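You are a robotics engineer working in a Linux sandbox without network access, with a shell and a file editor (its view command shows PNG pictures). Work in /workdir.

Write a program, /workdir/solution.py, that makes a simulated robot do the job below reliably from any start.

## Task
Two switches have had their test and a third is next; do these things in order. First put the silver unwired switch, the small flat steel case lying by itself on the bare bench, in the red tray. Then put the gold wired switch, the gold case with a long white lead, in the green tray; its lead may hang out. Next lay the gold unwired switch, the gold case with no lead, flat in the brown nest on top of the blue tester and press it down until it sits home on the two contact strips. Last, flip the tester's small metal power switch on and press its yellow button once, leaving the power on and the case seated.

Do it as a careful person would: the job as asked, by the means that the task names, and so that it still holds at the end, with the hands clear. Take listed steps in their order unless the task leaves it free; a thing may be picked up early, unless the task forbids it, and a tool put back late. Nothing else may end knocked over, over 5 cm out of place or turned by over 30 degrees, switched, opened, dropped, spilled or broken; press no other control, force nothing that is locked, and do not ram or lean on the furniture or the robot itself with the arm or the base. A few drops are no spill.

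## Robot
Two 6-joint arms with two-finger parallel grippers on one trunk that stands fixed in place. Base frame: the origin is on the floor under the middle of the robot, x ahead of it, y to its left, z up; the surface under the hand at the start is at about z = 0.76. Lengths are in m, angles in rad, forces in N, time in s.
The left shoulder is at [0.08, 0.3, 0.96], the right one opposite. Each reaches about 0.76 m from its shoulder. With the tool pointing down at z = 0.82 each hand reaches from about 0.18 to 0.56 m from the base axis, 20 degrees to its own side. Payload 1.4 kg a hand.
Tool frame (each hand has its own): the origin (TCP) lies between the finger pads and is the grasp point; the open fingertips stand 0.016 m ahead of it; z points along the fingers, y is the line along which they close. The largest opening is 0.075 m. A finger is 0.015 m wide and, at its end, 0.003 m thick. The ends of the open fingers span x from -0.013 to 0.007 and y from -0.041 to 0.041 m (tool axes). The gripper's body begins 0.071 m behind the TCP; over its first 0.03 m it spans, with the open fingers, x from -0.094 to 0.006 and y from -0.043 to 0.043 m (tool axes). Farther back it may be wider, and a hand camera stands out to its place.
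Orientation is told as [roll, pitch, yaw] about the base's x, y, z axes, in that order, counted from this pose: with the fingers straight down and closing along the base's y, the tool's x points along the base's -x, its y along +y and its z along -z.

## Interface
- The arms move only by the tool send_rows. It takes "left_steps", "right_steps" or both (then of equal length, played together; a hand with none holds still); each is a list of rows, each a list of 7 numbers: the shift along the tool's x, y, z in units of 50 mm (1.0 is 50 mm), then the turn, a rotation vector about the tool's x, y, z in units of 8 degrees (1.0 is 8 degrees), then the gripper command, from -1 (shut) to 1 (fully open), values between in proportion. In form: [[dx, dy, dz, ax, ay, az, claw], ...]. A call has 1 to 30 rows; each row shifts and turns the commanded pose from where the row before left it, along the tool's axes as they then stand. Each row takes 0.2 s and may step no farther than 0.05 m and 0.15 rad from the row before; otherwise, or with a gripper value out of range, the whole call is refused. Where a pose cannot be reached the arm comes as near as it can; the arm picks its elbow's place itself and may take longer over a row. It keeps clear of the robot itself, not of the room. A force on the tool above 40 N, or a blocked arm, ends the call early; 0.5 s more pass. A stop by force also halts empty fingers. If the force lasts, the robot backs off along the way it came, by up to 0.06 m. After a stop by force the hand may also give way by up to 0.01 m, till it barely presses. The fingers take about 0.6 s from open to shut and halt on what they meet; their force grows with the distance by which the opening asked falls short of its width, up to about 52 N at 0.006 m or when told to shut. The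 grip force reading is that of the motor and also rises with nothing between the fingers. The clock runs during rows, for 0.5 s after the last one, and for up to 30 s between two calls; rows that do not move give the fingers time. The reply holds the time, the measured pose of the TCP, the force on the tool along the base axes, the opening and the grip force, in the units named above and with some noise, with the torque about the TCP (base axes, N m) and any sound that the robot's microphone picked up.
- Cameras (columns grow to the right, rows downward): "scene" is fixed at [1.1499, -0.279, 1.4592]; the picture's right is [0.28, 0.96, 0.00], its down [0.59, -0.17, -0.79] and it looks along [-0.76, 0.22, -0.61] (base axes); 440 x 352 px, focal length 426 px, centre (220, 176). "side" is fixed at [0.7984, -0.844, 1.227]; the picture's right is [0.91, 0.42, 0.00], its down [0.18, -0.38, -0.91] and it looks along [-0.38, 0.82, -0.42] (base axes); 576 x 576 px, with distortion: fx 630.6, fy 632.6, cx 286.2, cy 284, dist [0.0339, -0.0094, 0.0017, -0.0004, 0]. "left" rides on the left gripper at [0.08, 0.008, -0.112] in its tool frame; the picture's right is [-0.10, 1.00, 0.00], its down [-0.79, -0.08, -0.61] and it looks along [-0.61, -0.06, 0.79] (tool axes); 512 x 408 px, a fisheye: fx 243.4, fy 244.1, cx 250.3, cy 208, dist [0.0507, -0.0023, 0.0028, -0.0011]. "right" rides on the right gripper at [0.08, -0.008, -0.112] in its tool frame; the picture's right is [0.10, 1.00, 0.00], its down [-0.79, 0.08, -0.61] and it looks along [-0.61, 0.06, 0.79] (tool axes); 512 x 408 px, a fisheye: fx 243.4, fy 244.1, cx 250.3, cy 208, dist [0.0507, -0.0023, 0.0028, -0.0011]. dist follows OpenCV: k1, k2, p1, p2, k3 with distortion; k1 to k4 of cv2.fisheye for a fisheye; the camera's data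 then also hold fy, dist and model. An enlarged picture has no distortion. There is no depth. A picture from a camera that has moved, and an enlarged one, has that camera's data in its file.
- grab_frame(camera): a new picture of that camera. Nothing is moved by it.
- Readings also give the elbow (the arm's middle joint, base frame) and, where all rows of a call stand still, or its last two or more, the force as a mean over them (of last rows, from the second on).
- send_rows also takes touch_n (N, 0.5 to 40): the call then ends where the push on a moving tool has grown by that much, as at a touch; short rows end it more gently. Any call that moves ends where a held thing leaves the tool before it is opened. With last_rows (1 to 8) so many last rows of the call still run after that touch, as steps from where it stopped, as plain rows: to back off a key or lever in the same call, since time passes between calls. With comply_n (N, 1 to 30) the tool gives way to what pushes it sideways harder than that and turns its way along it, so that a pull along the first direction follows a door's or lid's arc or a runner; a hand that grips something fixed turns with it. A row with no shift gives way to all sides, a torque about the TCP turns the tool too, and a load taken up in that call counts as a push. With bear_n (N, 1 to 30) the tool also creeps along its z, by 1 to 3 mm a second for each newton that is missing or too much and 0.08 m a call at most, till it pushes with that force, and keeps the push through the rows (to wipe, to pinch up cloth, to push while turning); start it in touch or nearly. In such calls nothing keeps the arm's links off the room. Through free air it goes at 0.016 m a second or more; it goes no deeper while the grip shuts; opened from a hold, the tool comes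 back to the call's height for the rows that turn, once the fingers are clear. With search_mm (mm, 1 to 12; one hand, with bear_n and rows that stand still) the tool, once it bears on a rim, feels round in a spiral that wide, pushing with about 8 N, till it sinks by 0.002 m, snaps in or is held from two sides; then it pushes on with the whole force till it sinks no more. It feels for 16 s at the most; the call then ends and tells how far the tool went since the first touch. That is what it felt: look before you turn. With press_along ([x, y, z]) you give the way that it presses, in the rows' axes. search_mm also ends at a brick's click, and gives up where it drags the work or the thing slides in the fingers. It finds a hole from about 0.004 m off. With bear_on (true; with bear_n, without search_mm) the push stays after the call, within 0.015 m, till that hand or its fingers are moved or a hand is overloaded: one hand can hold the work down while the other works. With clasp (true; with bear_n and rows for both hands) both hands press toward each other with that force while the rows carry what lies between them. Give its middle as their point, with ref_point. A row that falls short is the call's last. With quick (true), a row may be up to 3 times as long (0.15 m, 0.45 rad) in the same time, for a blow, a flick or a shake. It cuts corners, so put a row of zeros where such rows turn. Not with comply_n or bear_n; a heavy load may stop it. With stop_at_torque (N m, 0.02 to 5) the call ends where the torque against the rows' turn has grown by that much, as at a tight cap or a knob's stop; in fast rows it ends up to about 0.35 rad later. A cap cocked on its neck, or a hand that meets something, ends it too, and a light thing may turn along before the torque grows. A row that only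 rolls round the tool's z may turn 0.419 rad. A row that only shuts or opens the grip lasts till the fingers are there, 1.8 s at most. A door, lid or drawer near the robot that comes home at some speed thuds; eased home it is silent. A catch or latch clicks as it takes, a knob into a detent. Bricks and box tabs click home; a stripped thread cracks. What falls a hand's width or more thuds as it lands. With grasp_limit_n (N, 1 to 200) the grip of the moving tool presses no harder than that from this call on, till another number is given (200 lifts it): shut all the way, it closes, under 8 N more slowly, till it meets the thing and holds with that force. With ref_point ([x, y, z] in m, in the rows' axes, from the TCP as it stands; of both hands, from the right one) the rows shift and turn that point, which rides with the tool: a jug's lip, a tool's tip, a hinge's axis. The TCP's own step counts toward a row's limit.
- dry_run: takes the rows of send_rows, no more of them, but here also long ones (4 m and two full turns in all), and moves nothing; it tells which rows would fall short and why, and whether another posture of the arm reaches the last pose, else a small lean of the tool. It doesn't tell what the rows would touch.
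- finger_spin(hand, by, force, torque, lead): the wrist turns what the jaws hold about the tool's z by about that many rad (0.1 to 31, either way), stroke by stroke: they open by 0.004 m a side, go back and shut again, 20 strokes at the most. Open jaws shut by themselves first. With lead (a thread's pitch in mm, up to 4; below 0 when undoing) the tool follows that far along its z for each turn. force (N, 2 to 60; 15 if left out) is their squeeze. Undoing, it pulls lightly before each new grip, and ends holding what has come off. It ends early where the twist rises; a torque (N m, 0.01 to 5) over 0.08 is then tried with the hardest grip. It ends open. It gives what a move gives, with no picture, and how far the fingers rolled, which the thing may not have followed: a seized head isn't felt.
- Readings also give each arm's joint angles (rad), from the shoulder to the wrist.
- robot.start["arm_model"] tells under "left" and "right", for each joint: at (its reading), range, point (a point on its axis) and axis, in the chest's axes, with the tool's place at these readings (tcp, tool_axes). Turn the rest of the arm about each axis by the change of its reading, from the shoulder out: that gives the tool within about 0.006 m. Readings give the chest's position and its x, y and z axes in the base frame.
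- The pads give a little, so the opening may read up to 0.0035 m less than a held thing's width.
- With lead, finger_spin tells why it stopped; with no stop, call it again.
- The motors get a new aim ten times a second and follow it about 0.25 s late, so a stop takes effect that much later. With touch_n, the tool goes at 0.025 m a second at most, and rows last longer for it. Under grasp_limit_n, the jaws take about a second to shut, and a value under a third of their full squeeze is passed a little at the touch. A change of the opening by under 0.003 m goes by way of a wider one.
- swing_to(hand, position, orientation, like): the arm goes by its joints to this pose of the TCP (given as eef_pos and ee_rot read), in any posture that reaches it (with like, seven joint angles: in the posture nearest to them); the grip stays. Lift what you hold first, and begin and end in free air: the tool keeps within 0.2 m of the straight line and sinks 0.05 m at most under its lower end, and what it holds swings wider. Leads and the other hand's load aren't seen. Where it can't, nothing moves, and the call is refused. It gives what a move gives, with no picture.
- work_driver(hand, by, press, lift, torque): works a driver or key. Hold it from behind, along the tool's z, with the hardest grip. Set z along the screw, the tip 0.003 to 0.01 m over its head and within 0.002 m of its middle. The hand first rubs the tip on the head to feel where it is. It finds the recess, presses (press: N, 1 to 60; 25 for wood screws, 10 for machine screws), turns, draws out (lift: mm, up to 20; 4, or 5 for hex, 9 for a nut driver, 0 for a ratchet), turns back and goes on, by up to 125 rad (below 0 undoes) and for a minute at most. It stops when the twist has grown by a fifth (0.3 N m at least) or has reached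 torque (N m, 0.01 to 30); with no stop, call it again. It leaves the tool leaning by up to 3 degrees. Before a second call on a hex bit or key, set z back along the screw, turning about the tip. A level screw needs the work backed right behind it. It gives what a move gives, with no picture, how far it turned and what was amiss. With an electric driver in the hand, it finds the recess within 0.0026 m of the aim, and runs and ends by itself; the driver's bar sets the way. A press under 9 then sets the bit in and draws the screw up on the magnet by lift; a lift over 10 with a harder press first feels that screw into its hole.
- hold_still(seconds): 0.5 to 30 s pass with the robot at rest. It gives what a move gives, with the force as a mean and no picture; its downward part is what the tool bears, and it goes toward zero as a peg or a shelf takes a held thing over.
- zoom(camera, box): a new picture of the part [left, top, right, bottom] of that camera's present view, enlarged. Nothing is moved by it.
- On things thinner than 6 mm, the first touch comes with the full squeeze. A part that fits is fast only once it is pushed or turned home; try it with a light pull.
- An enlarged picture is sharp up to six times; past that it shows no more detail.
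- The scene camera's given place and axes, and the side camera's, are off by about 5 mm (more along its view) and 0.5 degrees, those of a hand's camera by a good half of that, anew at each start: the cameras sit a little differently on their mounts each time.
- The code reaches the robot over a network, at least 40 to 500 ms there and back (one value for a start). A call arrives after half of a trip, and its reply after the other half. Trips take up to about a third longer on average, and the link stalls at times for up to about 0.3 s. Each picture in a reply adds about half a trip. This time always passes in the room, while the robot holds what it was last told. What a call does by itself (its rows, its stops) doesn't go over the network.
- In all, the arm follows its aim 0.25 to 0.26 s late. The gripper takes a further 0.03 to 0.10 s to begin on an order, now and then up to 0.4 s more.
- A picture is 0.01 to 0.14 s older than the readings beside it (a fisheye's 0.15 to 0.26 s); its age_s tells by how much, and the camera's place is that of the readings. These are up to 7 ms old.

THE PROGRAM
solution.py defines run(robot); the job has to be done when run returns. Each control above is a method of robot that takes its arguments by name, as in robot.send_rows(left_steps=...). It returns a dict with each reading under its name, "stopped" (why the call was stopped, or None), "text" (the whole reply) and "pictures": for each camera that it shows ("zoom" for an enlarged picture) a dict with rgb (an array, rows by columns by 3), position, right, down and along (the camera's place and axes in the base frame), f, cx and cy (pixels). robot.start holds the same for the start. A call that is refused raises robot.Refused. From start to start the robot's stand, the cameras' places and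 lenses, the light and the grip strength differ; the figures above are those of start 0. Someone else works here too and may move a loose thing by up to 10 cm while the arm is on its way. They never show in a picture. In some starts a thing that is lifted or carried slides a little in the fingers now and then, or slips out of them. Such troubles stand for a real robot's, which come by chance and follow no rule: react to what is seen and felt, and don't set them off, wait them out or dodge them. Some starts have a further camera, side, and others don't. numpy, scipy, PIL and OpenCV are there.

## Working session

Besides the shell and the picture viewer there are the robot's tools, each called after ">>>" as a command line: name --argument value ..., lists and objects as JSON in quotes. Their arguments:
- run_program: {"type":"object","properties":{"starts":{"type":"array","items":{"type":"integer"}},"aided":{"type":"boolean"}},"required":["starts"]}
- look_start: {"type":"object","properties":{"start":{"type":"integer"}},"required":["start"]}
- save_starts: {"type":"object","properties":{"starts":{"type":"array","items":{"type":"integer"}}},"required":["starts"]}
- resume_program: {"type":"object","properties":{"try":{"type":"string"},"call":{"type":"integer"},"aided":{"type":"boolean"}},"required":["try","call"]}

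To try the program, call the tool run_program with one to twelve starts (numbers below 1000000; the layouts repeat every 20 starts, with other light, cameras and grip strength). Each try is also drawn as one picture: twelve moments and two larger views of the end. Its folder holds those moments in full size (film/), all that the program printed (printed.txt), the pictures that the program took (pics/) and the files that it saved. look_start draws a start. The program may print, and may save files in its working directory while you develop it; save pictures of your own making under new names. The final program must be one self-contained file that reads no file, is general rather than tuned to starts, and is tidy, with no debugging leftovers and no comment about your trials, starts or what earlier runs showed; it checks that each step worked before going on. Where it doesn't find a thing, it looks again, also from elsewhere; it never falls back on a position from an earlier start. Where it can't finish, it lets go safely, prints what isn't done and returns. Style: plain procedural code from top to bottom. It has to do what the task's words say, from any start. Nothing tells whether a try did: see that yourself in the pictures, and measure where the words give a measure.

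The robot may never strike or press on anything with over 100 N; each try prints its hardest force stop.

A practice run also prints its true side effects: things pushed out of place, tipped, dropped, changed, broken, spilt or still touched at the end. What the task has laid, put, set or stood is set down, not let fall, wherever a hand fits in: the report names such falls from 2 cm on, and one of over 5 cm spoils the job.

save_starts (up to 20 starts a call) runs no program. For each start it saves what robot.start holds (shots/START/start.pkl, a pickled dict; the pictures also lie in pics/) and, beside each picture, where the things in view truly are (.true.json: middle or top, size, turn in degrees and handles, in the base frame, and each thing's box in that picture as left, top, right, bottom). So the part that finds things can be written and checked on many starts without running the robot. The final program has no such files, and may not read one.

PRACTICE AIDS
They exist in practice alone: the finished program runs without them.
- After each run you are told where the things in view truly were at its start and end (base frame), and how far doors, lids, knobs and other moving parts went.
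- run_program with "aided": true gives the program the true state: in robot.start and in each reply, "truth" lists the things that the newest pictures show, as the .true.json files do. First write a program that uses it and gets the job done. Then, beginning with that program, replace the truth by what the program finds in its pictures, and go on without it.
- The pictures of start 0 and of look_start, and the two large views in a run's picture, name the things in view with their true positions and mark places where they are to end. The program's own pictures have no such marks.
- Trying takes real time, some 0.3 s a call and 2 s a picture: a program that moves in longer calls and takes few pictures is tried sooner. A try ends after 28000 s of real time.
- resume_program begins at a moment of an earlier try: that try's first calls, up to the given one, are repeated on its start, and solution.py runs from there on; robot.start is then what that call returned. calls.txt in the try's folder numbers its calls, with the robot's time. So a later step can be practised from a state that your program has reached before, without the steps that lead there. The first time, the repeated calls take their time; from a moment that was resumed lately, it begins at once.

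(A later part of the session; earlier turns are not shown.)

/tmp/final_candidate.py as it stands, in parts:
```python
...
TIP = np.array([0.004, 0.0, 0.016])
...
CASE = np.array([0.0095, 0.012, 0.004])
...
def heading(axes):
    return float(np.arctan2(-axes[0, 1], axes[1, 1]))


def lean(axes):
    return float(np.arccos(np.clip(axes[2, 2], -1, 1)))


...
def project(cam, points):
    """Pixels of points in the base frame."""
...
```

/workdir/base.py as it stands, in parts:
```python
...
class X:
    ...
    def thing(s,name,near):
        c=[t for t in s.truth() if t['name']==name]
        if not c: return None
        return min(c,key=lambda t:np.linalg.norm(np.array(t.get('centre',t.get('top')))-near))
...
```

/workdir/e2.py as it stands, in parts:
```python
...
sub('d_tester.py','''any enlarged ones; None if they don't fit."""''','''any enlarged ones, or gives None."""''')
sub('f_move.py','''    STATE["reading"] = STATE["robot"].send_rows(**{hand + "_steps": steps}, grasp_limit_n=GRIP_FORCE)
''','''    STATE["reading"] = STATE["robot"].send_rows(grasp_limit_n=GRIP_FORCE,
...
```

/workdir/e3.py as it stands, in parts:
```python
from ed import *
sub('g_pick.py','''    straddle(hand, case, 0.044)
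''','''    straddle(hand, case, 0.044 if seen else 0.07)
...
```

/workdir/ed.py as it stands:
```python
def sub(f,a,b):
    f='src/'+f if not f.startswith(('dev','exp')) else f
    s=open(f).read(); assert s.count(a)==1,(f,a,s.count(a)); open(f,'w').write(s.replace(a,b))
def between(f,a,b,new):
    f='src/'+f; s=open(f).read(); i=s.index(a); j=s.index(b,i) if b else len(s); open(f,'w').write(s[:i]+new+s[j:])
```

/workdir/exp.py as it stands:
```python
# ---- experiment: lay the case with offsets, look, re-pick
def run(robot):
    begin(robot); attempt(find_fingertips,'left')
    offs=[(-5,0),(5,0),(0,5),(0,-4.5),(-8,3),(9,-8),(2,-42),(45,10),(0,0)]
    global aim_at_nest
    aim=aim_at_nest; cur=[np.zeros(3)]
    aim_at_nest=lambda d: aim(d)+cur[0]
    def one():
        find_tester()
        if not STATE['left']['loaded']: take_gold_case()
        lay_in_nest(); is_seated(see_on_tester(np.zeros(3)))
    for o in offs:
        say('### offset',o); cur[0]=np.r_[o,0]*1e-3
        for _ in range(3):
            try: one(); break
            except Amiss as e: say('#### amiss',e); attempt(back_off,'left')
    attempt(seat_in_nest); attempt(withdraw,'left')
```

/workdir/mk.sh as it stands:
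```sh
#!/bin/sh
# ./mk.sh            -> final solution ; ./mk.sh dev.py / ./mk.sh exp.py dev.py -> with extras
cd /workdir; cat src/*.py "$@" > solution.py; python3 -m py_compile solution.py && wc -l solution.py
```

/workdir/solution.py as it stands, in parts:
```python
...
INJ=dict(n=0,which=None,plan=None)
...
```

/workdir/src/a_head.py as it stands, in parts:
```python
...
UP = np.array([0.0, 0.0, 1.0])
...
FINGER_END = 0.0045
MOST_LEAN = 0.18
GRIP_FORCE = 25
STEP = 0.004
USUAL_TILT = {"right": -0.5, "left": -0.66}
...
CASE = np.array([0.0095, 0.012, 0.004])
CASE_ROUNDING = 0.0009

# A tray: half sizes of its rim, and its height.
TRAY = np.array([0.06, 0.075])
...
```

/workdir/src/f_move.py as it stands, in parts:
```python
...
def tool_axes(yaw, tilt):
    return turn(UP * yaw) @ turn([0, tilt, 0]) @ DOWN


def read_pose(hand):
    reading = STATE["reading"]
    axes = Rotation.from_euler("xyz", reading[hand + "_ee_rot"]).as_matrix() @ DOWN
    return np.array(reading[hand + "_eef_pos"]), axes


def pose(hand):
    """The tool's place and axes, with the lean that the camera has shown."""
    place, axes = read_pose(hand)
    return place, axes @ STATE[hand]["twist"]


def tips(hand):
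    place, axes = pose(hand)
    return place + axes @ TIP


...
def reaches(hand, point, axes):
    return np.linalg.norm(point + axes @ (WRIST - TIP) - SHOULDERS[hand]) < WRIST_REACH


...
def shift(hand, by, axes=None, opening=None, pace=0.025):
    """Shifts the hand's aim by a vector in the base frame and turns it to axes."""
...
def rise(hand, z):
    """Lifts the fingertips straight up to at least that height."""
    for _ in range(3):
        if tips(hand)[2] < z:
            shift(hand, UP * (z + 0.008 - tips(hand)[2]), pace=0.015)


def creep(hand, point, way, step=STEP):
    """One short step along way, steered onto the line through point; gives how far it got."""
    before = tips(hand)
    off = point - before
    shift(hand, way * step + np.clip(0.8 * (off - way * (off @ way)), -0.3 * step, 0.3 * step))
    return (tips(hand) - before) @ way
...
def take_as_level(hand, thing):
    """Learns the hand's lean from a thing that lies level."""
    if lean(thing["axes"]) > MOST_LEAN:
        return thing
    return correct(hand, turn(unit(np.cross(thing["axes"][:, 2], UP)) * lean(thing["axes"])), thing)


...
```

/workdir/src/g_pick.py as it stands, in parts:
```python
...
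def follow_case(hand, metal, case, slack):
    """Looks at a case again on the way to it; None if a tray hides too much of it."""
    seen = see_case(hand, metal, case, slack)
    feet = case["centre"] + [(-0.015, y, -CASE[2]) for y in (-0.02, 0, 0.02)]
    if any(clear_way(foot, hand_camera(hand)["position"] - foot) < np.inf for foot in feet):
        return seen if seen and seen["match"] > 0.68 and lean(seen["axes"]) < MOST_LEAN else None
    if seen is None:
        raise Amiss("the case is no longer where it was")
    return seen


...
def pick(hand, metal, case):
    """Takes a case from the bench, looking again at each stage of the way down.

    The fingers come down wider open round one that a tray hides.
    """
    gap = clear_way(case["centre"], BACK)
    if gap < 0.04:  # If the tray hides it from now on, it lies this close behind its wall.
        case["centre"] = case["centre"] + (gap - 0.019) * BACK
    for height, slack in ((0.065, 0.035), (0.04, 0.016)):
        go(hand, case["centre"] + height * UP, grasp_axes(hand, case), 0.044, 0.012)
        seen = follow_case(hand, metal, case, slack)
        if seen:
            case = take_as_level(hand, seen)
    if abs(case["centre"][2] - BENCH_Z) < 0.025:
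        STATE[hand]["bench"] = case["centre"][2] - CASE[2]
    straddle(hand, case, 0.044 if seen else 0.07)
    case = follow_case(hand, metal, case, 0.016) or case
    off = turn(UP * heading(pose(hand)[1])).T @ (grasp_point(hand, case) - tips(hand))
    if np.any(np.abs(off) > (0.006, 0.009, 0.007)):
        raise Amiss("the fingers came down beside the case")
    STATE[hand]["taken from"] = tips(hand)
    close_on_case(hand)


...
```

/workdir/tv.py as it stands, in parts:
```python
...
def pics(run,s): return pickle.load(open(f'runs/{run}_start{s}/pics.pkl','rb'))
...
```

```bash
cd /workdir && cat > e4.py <<'E'
from ed import *
sub('a_head.py','MOST_LEAN = 0.18\n','')
sub('a_head.py','CASE_ROUNDING = 0.0009\n','CASE_ROUNDING = 0.0009\nCLEAR_MATCH = 0.68\n')
sub('f_move.py','''    if lean(thing["axes"]) > MOST_LEAN:
        return thing
''','')
sub('g_pick.py','''seen["match"] > 0.68 and lean(seen["axes"]) < MOST_LEAN else None''','''seen["match"] > CLEAR_MATCH else None''')
sub('g_pick.py','''            case = take_as_level(hand, seen)
''','''            case = take_as_level(hand, seen) if seen["match"] > CLEAR_MATCH else seen
''')
sub('g_pick.py','(0.006, 0.009, 0.007)','(0.006, 0.009, 0.011)')
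sub('f_move.py','''    """Lifts the fingertips straight up to at least that height."""
    for _ in range(3):
        if tips(hand)[2] < z:
            shift(hand, UP * (z + 0.008 - tips(hand)[2]), pace=0.015)
''','''    """Lifts the fingertips straight up to at least that height.

    Steep fingers tilt on the way if the arm would not reach otherwise.
    """
    for _ in range(3):
        if tips(hand)[2] < z:
            top, axes = np.r_[tips(hand)[:2], z + 0.008], pose(hand)[1]
            if axes[2, 2] < -0.93 and not reaches(hand, top, read_pose(hand)[1]):
                axes = tool_axes(heading(axes), USUAL_TILT[hand])
            shift(hand, top - tips(hand), axes, pace=0.015)
''')
E
python3 e4.py && grep -n MOST_LEAN src/*.py; ./mk.sh inj.py dev.py
```

```text
1422 solution.py
```

>>> run_program --starts '[2,28,31,4]' --aided true

```text
start 2: the program ran to its end; ended at 574 s after 512 calls; force stops 0; side effects: none; picture: runs/023_start2/film.png
truly, at the start (base frame, m): unwired switch middle [0.5, -0.13, 0.764], turned -90.0 degrees; red parts tray top [0.38, -0.05, 0.763], turned -90.0 degrees; wired switch middle [0.52, -0.24, 0.764], turned -90.0 degrees; green parts tray top [0.38, -0.3, 0.763], turned -90.0 degrees; unwired switch middle [0.46, 0.33, 0.764], turned -90.0 degrees; tester nest top [0.6, 0.332, 0.83], turned -90.0 degrees; tester power switch middle [0.593, 0.207, 0.839], turned to -18.0 degrees (shut -18.0, open 18.0); test button middle [0.597, 0.26, 0.827], slid to -0.0 (shut 0.0, open 0.004); parts tray middle [0.38, -0.3, 0.78], turned -90.0 degrees; parts tray middle [0.38, -0.05, 0.78], turned -90.0 degrees; cooling fan switch middle [0.61, -0.086, 0.852], turned to -18.0 degrees (shut -18.0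, open 18.0); switch lead middle [0.649, -0.141, 0.812]; heat dial middle [0.614, -0.031, 0.845], turned to 0.0 degrees (shut 0.0, open 180.0); wired switch middle [0.414, 0.649, 0.843], turned -47.0 degrees; switch bunch middle [0.636, 0.582, 0.805], turned -90.0 degrees; switch bunch middle [0.573, 0.63, 0.789], turned -90.0 degrees
truly, at the end (base frame, m): unwired switch middle [0.379, -0.055, 0.768], turned -89.0 degrees; red parts tray top [0.381, -0.05, 0.763], turned -90.0 degrees; wired switch middle [0.363, -0.302, 0.771], turned -102.0 degrees; green parts tray top [0.373, -0.301, 0.763], turned -87.0 degrees; unwired switch middle [0.6, 0.333, 0.834], turned -89.0 degrees; tester nest top [0.6, 0.332, 0.83], turned -90.0 degrees; tester power switch middle [0.601, 0.207, 0.839], turned to 18.0 degrees (shut -18.0, open 18.0); test button middle [0.597, 0.26, 0.827], slid to -0.0 (shut 0.0, open 0.004); parts tray middle [0.373, -0.301, 0.78], turned -87.0 degrees; switch lead middle [0.507, -0.223, 0.822]; parts tray middle [0.381, -0.05, 0.78], turned -90.0 degrees; cooling fan switch middle [0.61, -0.086, 0.852], turned to -18.0 degrees (shut -18.0, open 18.0); heat dial middle [0.614, -0.031, 0.845], turned to 0.0 degrees (shut 0.0, open 180.0); wired switch middle [0.414, 0.649, 0.843], turned -47.0 degrees; switch bunch middle [0.636, 0.582, 0.805], turned -90.0 degrees; switch bunch middle [0.573, 0.63, 0.789], turned -90.0 degrees
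truly, parts that move: tester power switch turns from -18 (shut) to 18 (open) degrees: -18 at the start, -18 to 18 on the way, 18 at the end; test button slides from 0 (shut) to 4 (open) mm: -0 at the start, -0 to 4 on the way, -0 at the end; cooling fan switch turns from -18 (shut) to 18 (open) degrees: -18 at the start, -18 to -18 on the way, -18 at the end; heat dial turns from 0 (shut) to 180 (open) degrees: 0 at the start, 0 to 0 on the way, 0 at the end
put_in_tray: the case slipped out of the fingers
put_in_tray: the case slipped out of the fingers
seat_in_nest: the case slipped out of the fingers
seat_in_nest: the case does not lie in the pocket
seat_in_nest: the case does not lie in the pocket

start 28: the program ran to its end; ended at 390 s after 324 calls; force stops 0; side effects: none; picture: runs/023_start28/film.png
truly, at the start (base frame, m): unwired switch middle [0.55, -0.18, 0.764], turned -90.0 degrees; red parts tray top [0.43, -0.1, 0.763], turned -90.0 degrees; wired switch middle [0.57, -0.29, 0.764], turned -90.0 degrees; green parts tray top [0.43, -0.35, 0.763], turned -90.0 degrees; unwired switch middle [0.51, 0.28, 0.764], turned -90.0 degrees; tester nest top [0.65, 0.282, 0.83], turned -90.0 degrees; tester power switch middle [0.643, 0.157, 0.839], turned to -18.0 degrees (shut -18.0, open 18.0); test button middle [0.647, 0.21, 0.827], slid to -0.0 (shut 0.0, open 0.004); parts tray middle [0.43, -0.35, 0.78], turned -90.0 degrees; parts tray middle [0.43, -0.1, 0.78], turned -90.0 degrees; wired switch middle [0.464, 0.599, 0.843], turned -47.0 degrees; cooling fan switch middle [0.66, -0.136, 0.852], turned to -18.0 degrees (shut -18.0, open 18.0); switch lead middle [0.699, -0.191, 0.812]; heat dial middle [0.664,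 -0.081, 0.845], turned to 0.0 degrees (shut 0.0, open 180.0); steel case middle [0.417, 0.631, 0.764], turned -110.0 degrees; switch bunch middle [0.623, 0.58, 0.789], turned -90.0 degrees
truly, at the end (base frame, m): unwired switch middle [0.424, -0.099, 0.768], turned -88.0 degrees; red parts tray top [0.43, -0.1, 0.763], turned -90.0 degrees; wired switch middle [0.42, -0.346, 0.77], turned -93.0 degrees; green parts tray top [0.434, -0.345, 0.763], turned -90.0 degrees; unwired switch middle [0.651, 0.281, 0.834], turned -90.0 degrees; tester nest top [0.65, 0.282, 0.83], turned -90.0 degrees; tester power switch middle [0.651, 0.157, 0.839], turned to 18.0 degrees (shut -18.0, open 18.0); test button middle [0.647, 0.21, 0.827], slid to -0.0 (shut 0.0, open 0.004); parts tray middle [0.434, -0.345, 0.78], turned -90.0 degrees; switch lead middle [0.56, -0.255, 0.822]; parts tray middle [0.43, -0.1, 0.78], turned -90.0 degrees; cooling fan switch middle [0.66, -0.136, 0.852], turned to -18.0 degrees (shut -18.0, open 18.0); wired switch middle [0.464, 0.599, 0.843], turned -47.0 degrees; heat dial middle [0.664, -0.081, 0.845], turned to 0.0 degrees (shut 0.0, open 180.0); switch bunch middle [0.623, 0.58, 0.789], turned -90.0 degrees; switch bunch middle [0.686, 0.532, 0.805], turned -90.0 degrees
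truly, parts that move: tester power switch turns from -18 (shut) to 18 (open) degrees: -18 at the start, -18 to 18 on the way, 18 at the end; test button slides from 0 (shut) to 4 (open) mm: -0 at the start, -0 to 4 on the way, -0 at the end; cooling fan switch turns from -18 (shut) to 18 (open) degrees: -18 at the start, -18 to -18 on the way, -18 at the end; heat dial turns from 0 (shut) to 180 (open) degrees: 0 at the start, 0 to 0 on the way, 0 at the end
put_in_tray: the case slipped out of the fingers
put_in_tray: the case slipped out of the fingers
seat_in_nest: the case slipped out of the fingers

start 31: the program ran to its end; ended at 449 s after 399 calls; force stops 0; side effects: unwired switch was let fall 4 cm into its place; picture: runs/023_start31/film.png
truly, at the start (base frame, m): unwired switch middle [0.55, -0.18, 0.764], turned -90.0 degrees; red parts tray top [0.43, -0.1, 0.763], turned -90.0 degrees; wired switch middle [0.57, -0.29, 0.764], turned -90.0 degrees; green parts tray top [0.43, -0.35, 0.763], turned -90.0 degrees; unwired switch middle [0.51, 0.28, 0.764], turned -90.0 degrees; tester nest top [0.65, 0.282, 0.83], turned -90.0 degrees; tester power switch middle [0.643, 0.157, 0.839], turned to -18.0 degrees (shut -18.0, open 18.0); test button middle [0.647, 0.21, 0.827], slid to -0.0 (shut 0.0, open 0.004); parts tray middle [0.43, -0.35, 0.78], turned -90.0 degrees; parts tray middle [0.43, -0.1, 0.78], turned -90.0 degrees; wired switch middle [0.464, 0.599, 0.843], turned -47.0 degrees; cooling fan switch middle [0.66, -0.136, 0.852], turned to -18.0 degrees (shut -18.0, open 18.0); switch lead middle [0.699, -0.191, 0.812]; heat dial middle [0.664, -0.081, 0.845], turned to 0.0 degrees (shut 0.0, open 180.0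); steel case middle [0.417, 0.631, 0.764], turned -110.0 degrees; switch bunch middle [0.623, 0.58, 0.789], turned -90.0 degrees
truly, at the end (base frame, m): unwired switch middle [0.43, -0.098, 0.768], turned -90.0 degrees; red parts tray top [0.427, -0.099, 0.763], turned -92.0 degrees; wired switch middle [0.43, -0.351, 0.772], turned -94.0 degrees; green parts tray top [0.432, -0.35, 0.763], turned -90.0 degrees; unwired switch middle [0.652, 0.281, 0.834], turned -88.0 degrees; tester nest top [0.65, 0.282, 0.83], turned -90.0 degrees; tester power switch middle [0.651, 0.157, 0.839], turned to 18.0 degrees (shut -18.0, open 18.0); test button middle [0.647, 0.21, 0.827], slid to -0.0 (shut 0.0, open 0.004); parts tray middle [0.432, -0.35, 0.78], turned -90.0 degrees; switch lead middle [0.566, -0.255, 0.824]; parts tray middle [0.427, -0.099, 0.78], turned -92.0 degrees; cooling fan switch middle [0.66, -0.136, 0.852], turned to -18.0 degrees (shut -18.0, open 18.0); heat dial middle [0.664, -0.081, 0.845], turned to 0.0 degrees (shut 0.0, open 180.0); switch bunch middle [0.623, 0.58, 0.789], turned -90.0 degrees; switch bunch middle [0.686, 0.532, 0.805], turned -90.0 degrees; white sleeve bunch middle [0.625, 0.608, 0.822], turned -87.0 degrees
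truly, parts that move: tester power switch turns from -18 (shut) to 18 (open) degrees: -18 at the start, -18 to 18 on the way, 18 at the end; test button slides from 0 (shut) to 4 (open) mm: -0 at the start, -0 to 4 on the way, -0 at the end; cooling fan switch turns from -18 (shut) to 18 (open) degrees: -18 at the start, -18 to -18 on the way, -18 at the end; heat dial turns from 0 (shut) to 180 (open) degrees: 0 at the start, 0 to 0 on the way, 0 at the end
put_in_tray: the case slipped out of the fingers
put_in_tray: the case slipped out of the fingers
seat_in_nest: the case slipped out of the fingers

start 4: the program ran to its end; ended at 567 s after 456 calls; force stops 0; side effects: none; picture: runs/023_start4/film.png
truly, at the start (base frame, m): unwired switch middle [0.55, -0.13, 0.764], turned -90.0 degrees; red parts tray top [0.43, -0.05, 0.763], turned -90.0 degrees; wired switch middle [0.57, -0.24, 0.764], turned -90.0 degrees; green parts tray top [0.43, -0.3, 0.763], turned -90.0 degrees; unwired switch middle [0.51, 0.33, 0.764], turned -90.0 degrees; tester nest top [0.65, 0.332, 0.83], turned -90.0 degrees; tester power switch middle [0.643, 0.207, 0.839], turned to -18.0 degrees (shut -18.0, open 18.0); test button middle [0.647, 0.26, 0.827], slid to -0.0 (shut 0.0, open 0.004); parts tray middle [0.43, -0.3, 0.78], turned -90.0 degrees; parts tray middle [0.43, -0.05, 0.78], turned -90.0 degrees; cooling fan switch middle [0.66, -0.086, 0.852], turned to -18.0 degrees (shut -18.0, open 18.0); switch lead middle [0.699, -0.141, 0.812]; wired switch middle [0.464, 0.649, 0.843], turned -47.0 degrees; heat dial middle [0.664, -0.031, 0.845], turned to 0.0 degrees (shut 0.0, open 180.0); switch bunch middle [0.623, 0.63, 0.789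], turned -90.0 degrees; switch bunch middle [0.686, 0.582, 0.805], turned -90.0 degrees
truly, at the end (base frame, m): unwired switch middle [0.42, -0.048, 0.768], turned -89.0 degrees; red parts tray top [0.431, -0.05, 0.763], turned -90.0 degrees; wired switch middle [0.41, -0.305, 0.769], turned -109.0 degrees; green parts tray top [0.433, -0.305, 0.763], turned -90.0 degrees; unwired switch middle [0.65, 0.333, 0.834], turned -90.0 degrees; tester nest top [0.65, 0.332, 0.83], turned -90.0 degrees; tester power switch middle [0.651, 0.207, 0.839], turned to 18.0 degrees (shut -18.0, open 18.0); test button middle [0.647, 0.26, 0.827], slid to -0.0 (shut 0.0, open 0.004); parts tray middle [0.433, -0.305, 0.78], turned -90.0 degrees; switch lead middle [0.558, -0.242, 0.796]; parts tray middle [0.431, -0.05, 0.78], turned -90.0 degrees; cooling fan switch middle [0.66, -0.086, 0.852], turned to -18.0 degrees (shut -18.0, open 18.0); wired switch middle [0.464, 0.649, 0.843], turned -47.0 degrees; heat dial middle [0.664, -0.031, 0.845], turned to 0.0 degrees (shut 0.0, open 180.0); switch bunch middle [0.623, 0.63, 0.789], turned -90.0 degrees; switch bunch middle [0.686, 0.582, 0.805], turned -90.0 degrees
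truly, parts that move: tester power switch turns from -18 (shut) to 18 (open) degrees: -18 at the start, -18 to 18 on the way, 18 at the end; test button slides from 0 (shut) to 4 (open) mm: -0 at the start, -0 to 4 on the way, -0 at the end; cooling fan switch turns from -18 (shut) to 18 (open) degrees: -18 at the start, -18 to -18 on the way, -18 at the end; heat dial turns from 0 (shut) to 180 (open) degrees: 0 at the start, 0 to 0 on the way, 0 at the end; top drawer slides from 0 (shut) to 315 (open) mm: 0 at the start, 0 to 0 on the way, 0 at the end; mains isolator knob turns from 0 (shut) to 90 (open) degrees: 90 at the start, 90 to 90 on the way, 90 at the end
put_in_tray: the fingers came down beside the case
put_in_tray: the fingers came down beside the case
```

```bash
cd /workdir && awk '/SLIP \[.g/{f=1} /> switch_on/{f=0} f' runs/023_start2/dev.txt | grep -v "grab_frame\| l t=\|^> take\|^> seat\|^> aim\|^> lower\|fit_case None\|^> see_on\|find_tester\|spot_tester" | cut -c1-110 | head -75
```

```text
### SLIP ['g', 'lay_in_nest', 'go', None]
! lay_in_nest the case slipped out of the fingers
! seat_in_nest the case slipped out of the fingers
> back_off left
= take_as_level <[600.1 329.2 831.2] [ 0.   0.  -0.5] support=0.85>
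  203 zoom #50 unw[496, 333, 764] y-89 t180
= is_seated False
> find_case left gold False
  207 zoom #53 unw[496, 333, 764] y-89 t180
= fit_case <[498.9 333.7 765.3] [ 0.3 -0.1 -0. ] support=0.85 match=0.84>
= has_lead False
= find_case <[500.6 333.5 760.3] [ 0.3 -0.1 -0. ] support=0.85 match=0.84>
> pick left gold <[500.6 333.5 760.3] [ 0.3 -0.1 -0. ] support=0.85 match=0.84>
  209 zoom #54 unw[496, 333, 764] y-89 t180
= fit_case <[498.4 334.  760.4] [-0.9  1.4 -0.9] support=0.92 match=0.87>
= take_as_level <[500.5 335.2 760.5] [-0.   0.  -0.9] support=0.92 match=0.87>
  211 zoom #55 unw[496, 333, 764] y-89 t180
= fit_case <[499.6 334.7 760.4] [ 0.6 -1.  -0.4] support=0.94 match=0.90>
= take_as_level <[498.4 334.1 760.3] [ 0.  -0.  -0.4] support=0.94 match=0.90>
  221 zoom #56 unw[496, 333, 764] y-89 t180
= fit_case <[497.4 332.5 759.6] [ 0.1 -0.2 -1.2] support=0.90 match=0.86>
> lay_in_nest
= take_as_level <[602.4 331.8 826.5] [ 0.  -0.  -0.7] support=0.89>
= take_as_still <[602.4 331.8 826.5] [ 0.  -0.  -0.7] support=0.89>
  229 zoom #58 unw[596, 335, 871] y-90 t179
= fit_held_case <[614.7 332.5 860.5] [ 0.   4.6 -0.6] match=0.94>
= aim_at_nest [590.3 334.4 833.6]
  240 zoom #60 unw[583, 333, 868] y-90 t179
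= fit_held_case <[601.5 332.  857.4] [ 0.   4.6 -0.7] match=0.93>
= aim_at_nest [590.3 335.8 832.8]
  244 zoom #62 unw[584, 333, 861] y-90 t179
= fit_held_case <[601.5 332.8 849.7] [ 0.   4.6 -0.7] match=0.94>
= aim_at_nest [590.4 336.5 832.6]
  254 zoom #64 unw[584, 335, 836] y-90 t180
= fit_case <[588.3 336.1 831.8] [ 0.6 -2.3  0.4] support=0.83 match=0.89>
= see_on_tester <[-13.7   2.4   4. ] [ 0.5 -2.1  0.9] >
= is_seated False
! seat_in_nest the case does not lie in the pocket
> back_off left
= take_as_level <[600.3 329.6 830.8] [-0.   0.  -0.7] support=0.85>
  263 zoom #68 unw[584, 335, 836] y-90 t180
= fit_case <[588.9 337.2 830.9] [ 0.5 -2.7 -0. ] support=0.84 match=0.84>
= see_on_tester <[-13.9   2.6   4.1] [ 0.3 -2.2  0.4] >
= is_seated False
> find_case left gold False
  267 zoom #71 unw[584, 335, 836] y-90 t180
  268 zoom #72 unw[584, 335, 836] y-90 t180
= fit_case <[593.3 335.6 826.9] [ 0.5 -5.4  0.1] support=0.79 match=0.88>
= find_case <[593.3 335.6 826.9] [ 0.5 -5.4  0.1] support=0.79 match=0.88>
> pick_from_tester [-9.6  1.   0.1]
  272 zoom #74 unw[584, 335, 836] y-90 t180
= fit_case <[588.8 336.4 831.7] [ 0.5 -2.8  0.3] support=0.89 match=0.91>
= see_on_tester <[-13.6   2.4   4. ] [ 0.3 -2.2  0.7] >
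> come_down_on [-11.2   2.4  11. ] R[  0.1 -37.8   0.3] 0.0400
> lay_in_nest
= take_as_level <[602.  331.5 826.6] [ 0.  -0.  -0.8] support=0.85>
= take_as_still <[602.  331.5 826.6] [ 0.  -0.  -0.8] support=0.85>
  303 zoom #78 unw[592, 334, 867] y-90 t177
= fit_held_case <[593.  333.8 863.9] [ 0.   4.6 -0.5] match=0.94>
= aim_at_nest [610.1 331.9 825.9]
  310 zoom #80 unw[601, 331, 861] y-90 t178
= fit_held_case <[619.1 329.2 851.5] [ 0.   4.6 -0.8] match=0.93>
= aim_at_nest [601.8 335.  829.1]
  313 zoom #82 unw[600, 331, 857] y-90 t178
= fit_held_case <[618.4 329.8 847.2] [ 0.   4.6 -0.8] match=0.94>
= aim_at_nest [593.2 336.2 832.1]
  320 zoom #84 unw[593, 333, 878] y-90 t177
= fit_held_case <[594.  335.2 874.8] [ 0.   4.6 -0.7] match=0.93>
= aim_at_nest [593.4 335.6 833.4]
  328 zoom #86 unw[583, 334, 870] y-90 t179
= fit_held_case <[601.3 333.2 859.2] [ 0.   4.6 -0.7] match=0.94>
= aim_at_nest [593.2 336.2 832.4]
  335 zoom #88 unw[584, 334, 858] y-90 t179
= fit_held_case <[587.7 336.3 853.3] [ 0.   4.6 -0.7] match=0.91>
= aim_at_nest [607.8 333.9 826.9]
```

```bash
cd /workdir && cat show.py tv.py | head -60; cat > t22.py <<'E'
from tv import *
import sys
ims=[];L=[]
for a in sys.argv[1:]:
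    run,s,i=a.split(':'); p=pics(run,s)[int(i)]; c=p['cam']; pl,ax=p['pose']; mid=pl+ax@TIP+CASE[2]*UP
    u=project(c,mid).astype(int); m=c['rgb'][max(u[1]-130,0):u[1]+90,max(u[0]-170,0):u[0]+170]
    ims.append(np.ascontiguousarray(m)); L.append(a)
out=np.vstack([np.hstack([cv2.resize(m,(680,440),interpolation=cv2.INTER_CUBIC) for m in ims[k:k+2]]) for k in range(0,len(ims),2)])
cv2.imwrite('v.png',out[...,::-1])
E
grep -B1 "fit_held" runs/020_start30/dev.txt | cut -c1-100 | head -4; python3 t22.py 023:2:58 023:2:78 023:2:80 023:2:86
```

```text
from tv import *
import sys
P=pics(sys.argv[1],sys.argv[2]); ii=[int(a) for a in sys.argv[5:]]
sheet([P[i]['cam']['rgb'] for i in ii],int(sys.argv[3]),int(sys.argv[4]),labels=ii)
from ds import *
import glob,time
for f in sorted(glob.glob('src/[a-e]_*.py')): exec(open(f).read())
def draw(c,f,col=(255,0,255)):
    m=c['rgb'].copy()
    if f is not None:
        _,px,_,o=case_in_picture(c,f['centre'],f['axes'])
        for u in px[o].reshape(-1,2): cv2.circle(m,(int(round(u[0])),int(round(u[1]))),1,col,-1)
    return m
FLAT=[turn([0,0,a]) for a in np.radians(np.arange(-90,90,10))]
def pics(run,s): return pickle.load(open(f'runs/{run}_start{s}/pics.pkl','rb'))
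def rvd(A): return np.degrees(Rotation.from_matrix(A).as_rotvec()).round(1)
def true(p,name,y0=-9,y1=.46):
    c=[t for t in p['truth'] if t['name']==name and y0<t.get('centre',t.get('top'))[1]<y1]
    return c[0] if c else None
def drawT(m,c,T):
    for u in project(c,tester_edges()[0]@T['axes'].T+T['centre']):
        if abs(u).max()<2000: cv2.circle(m,(int(round(u[0])),int(round(u[1]))),1,(0,0,255),-1)
    return m
  140 zoom #35 unw[643, 332, 869] y-90 t3
= fit_held_case <[644.2 327.8 880.8] [-2.3  4.6 -0.3] match=0.88>
--
  145 zoom #37 unw[648, 332, 862] y-90 t2
```

View /workdir/v.png

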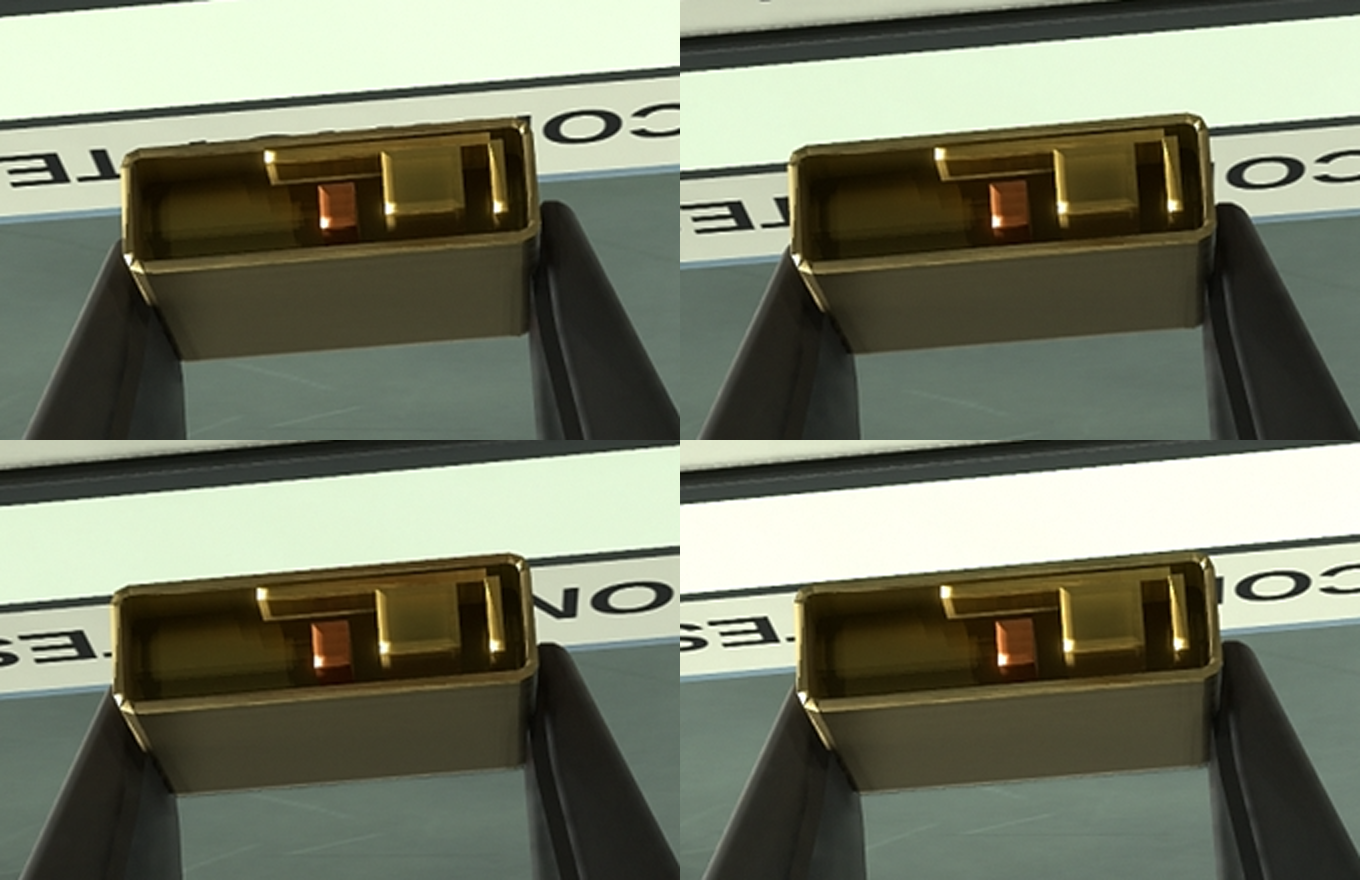

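```bash
cd /workdir && ./mk.sh && cp solution.py final_v1.py && grep -c "dev hooks\|INJ\|pickle" solution.py; awk 'length>100' solution.py | wc -l; md5sum solution.py
```

```text
1318 solution.py
0
0
ddbbcce1431b7153d03dd6f636be7b44  solution.py
```

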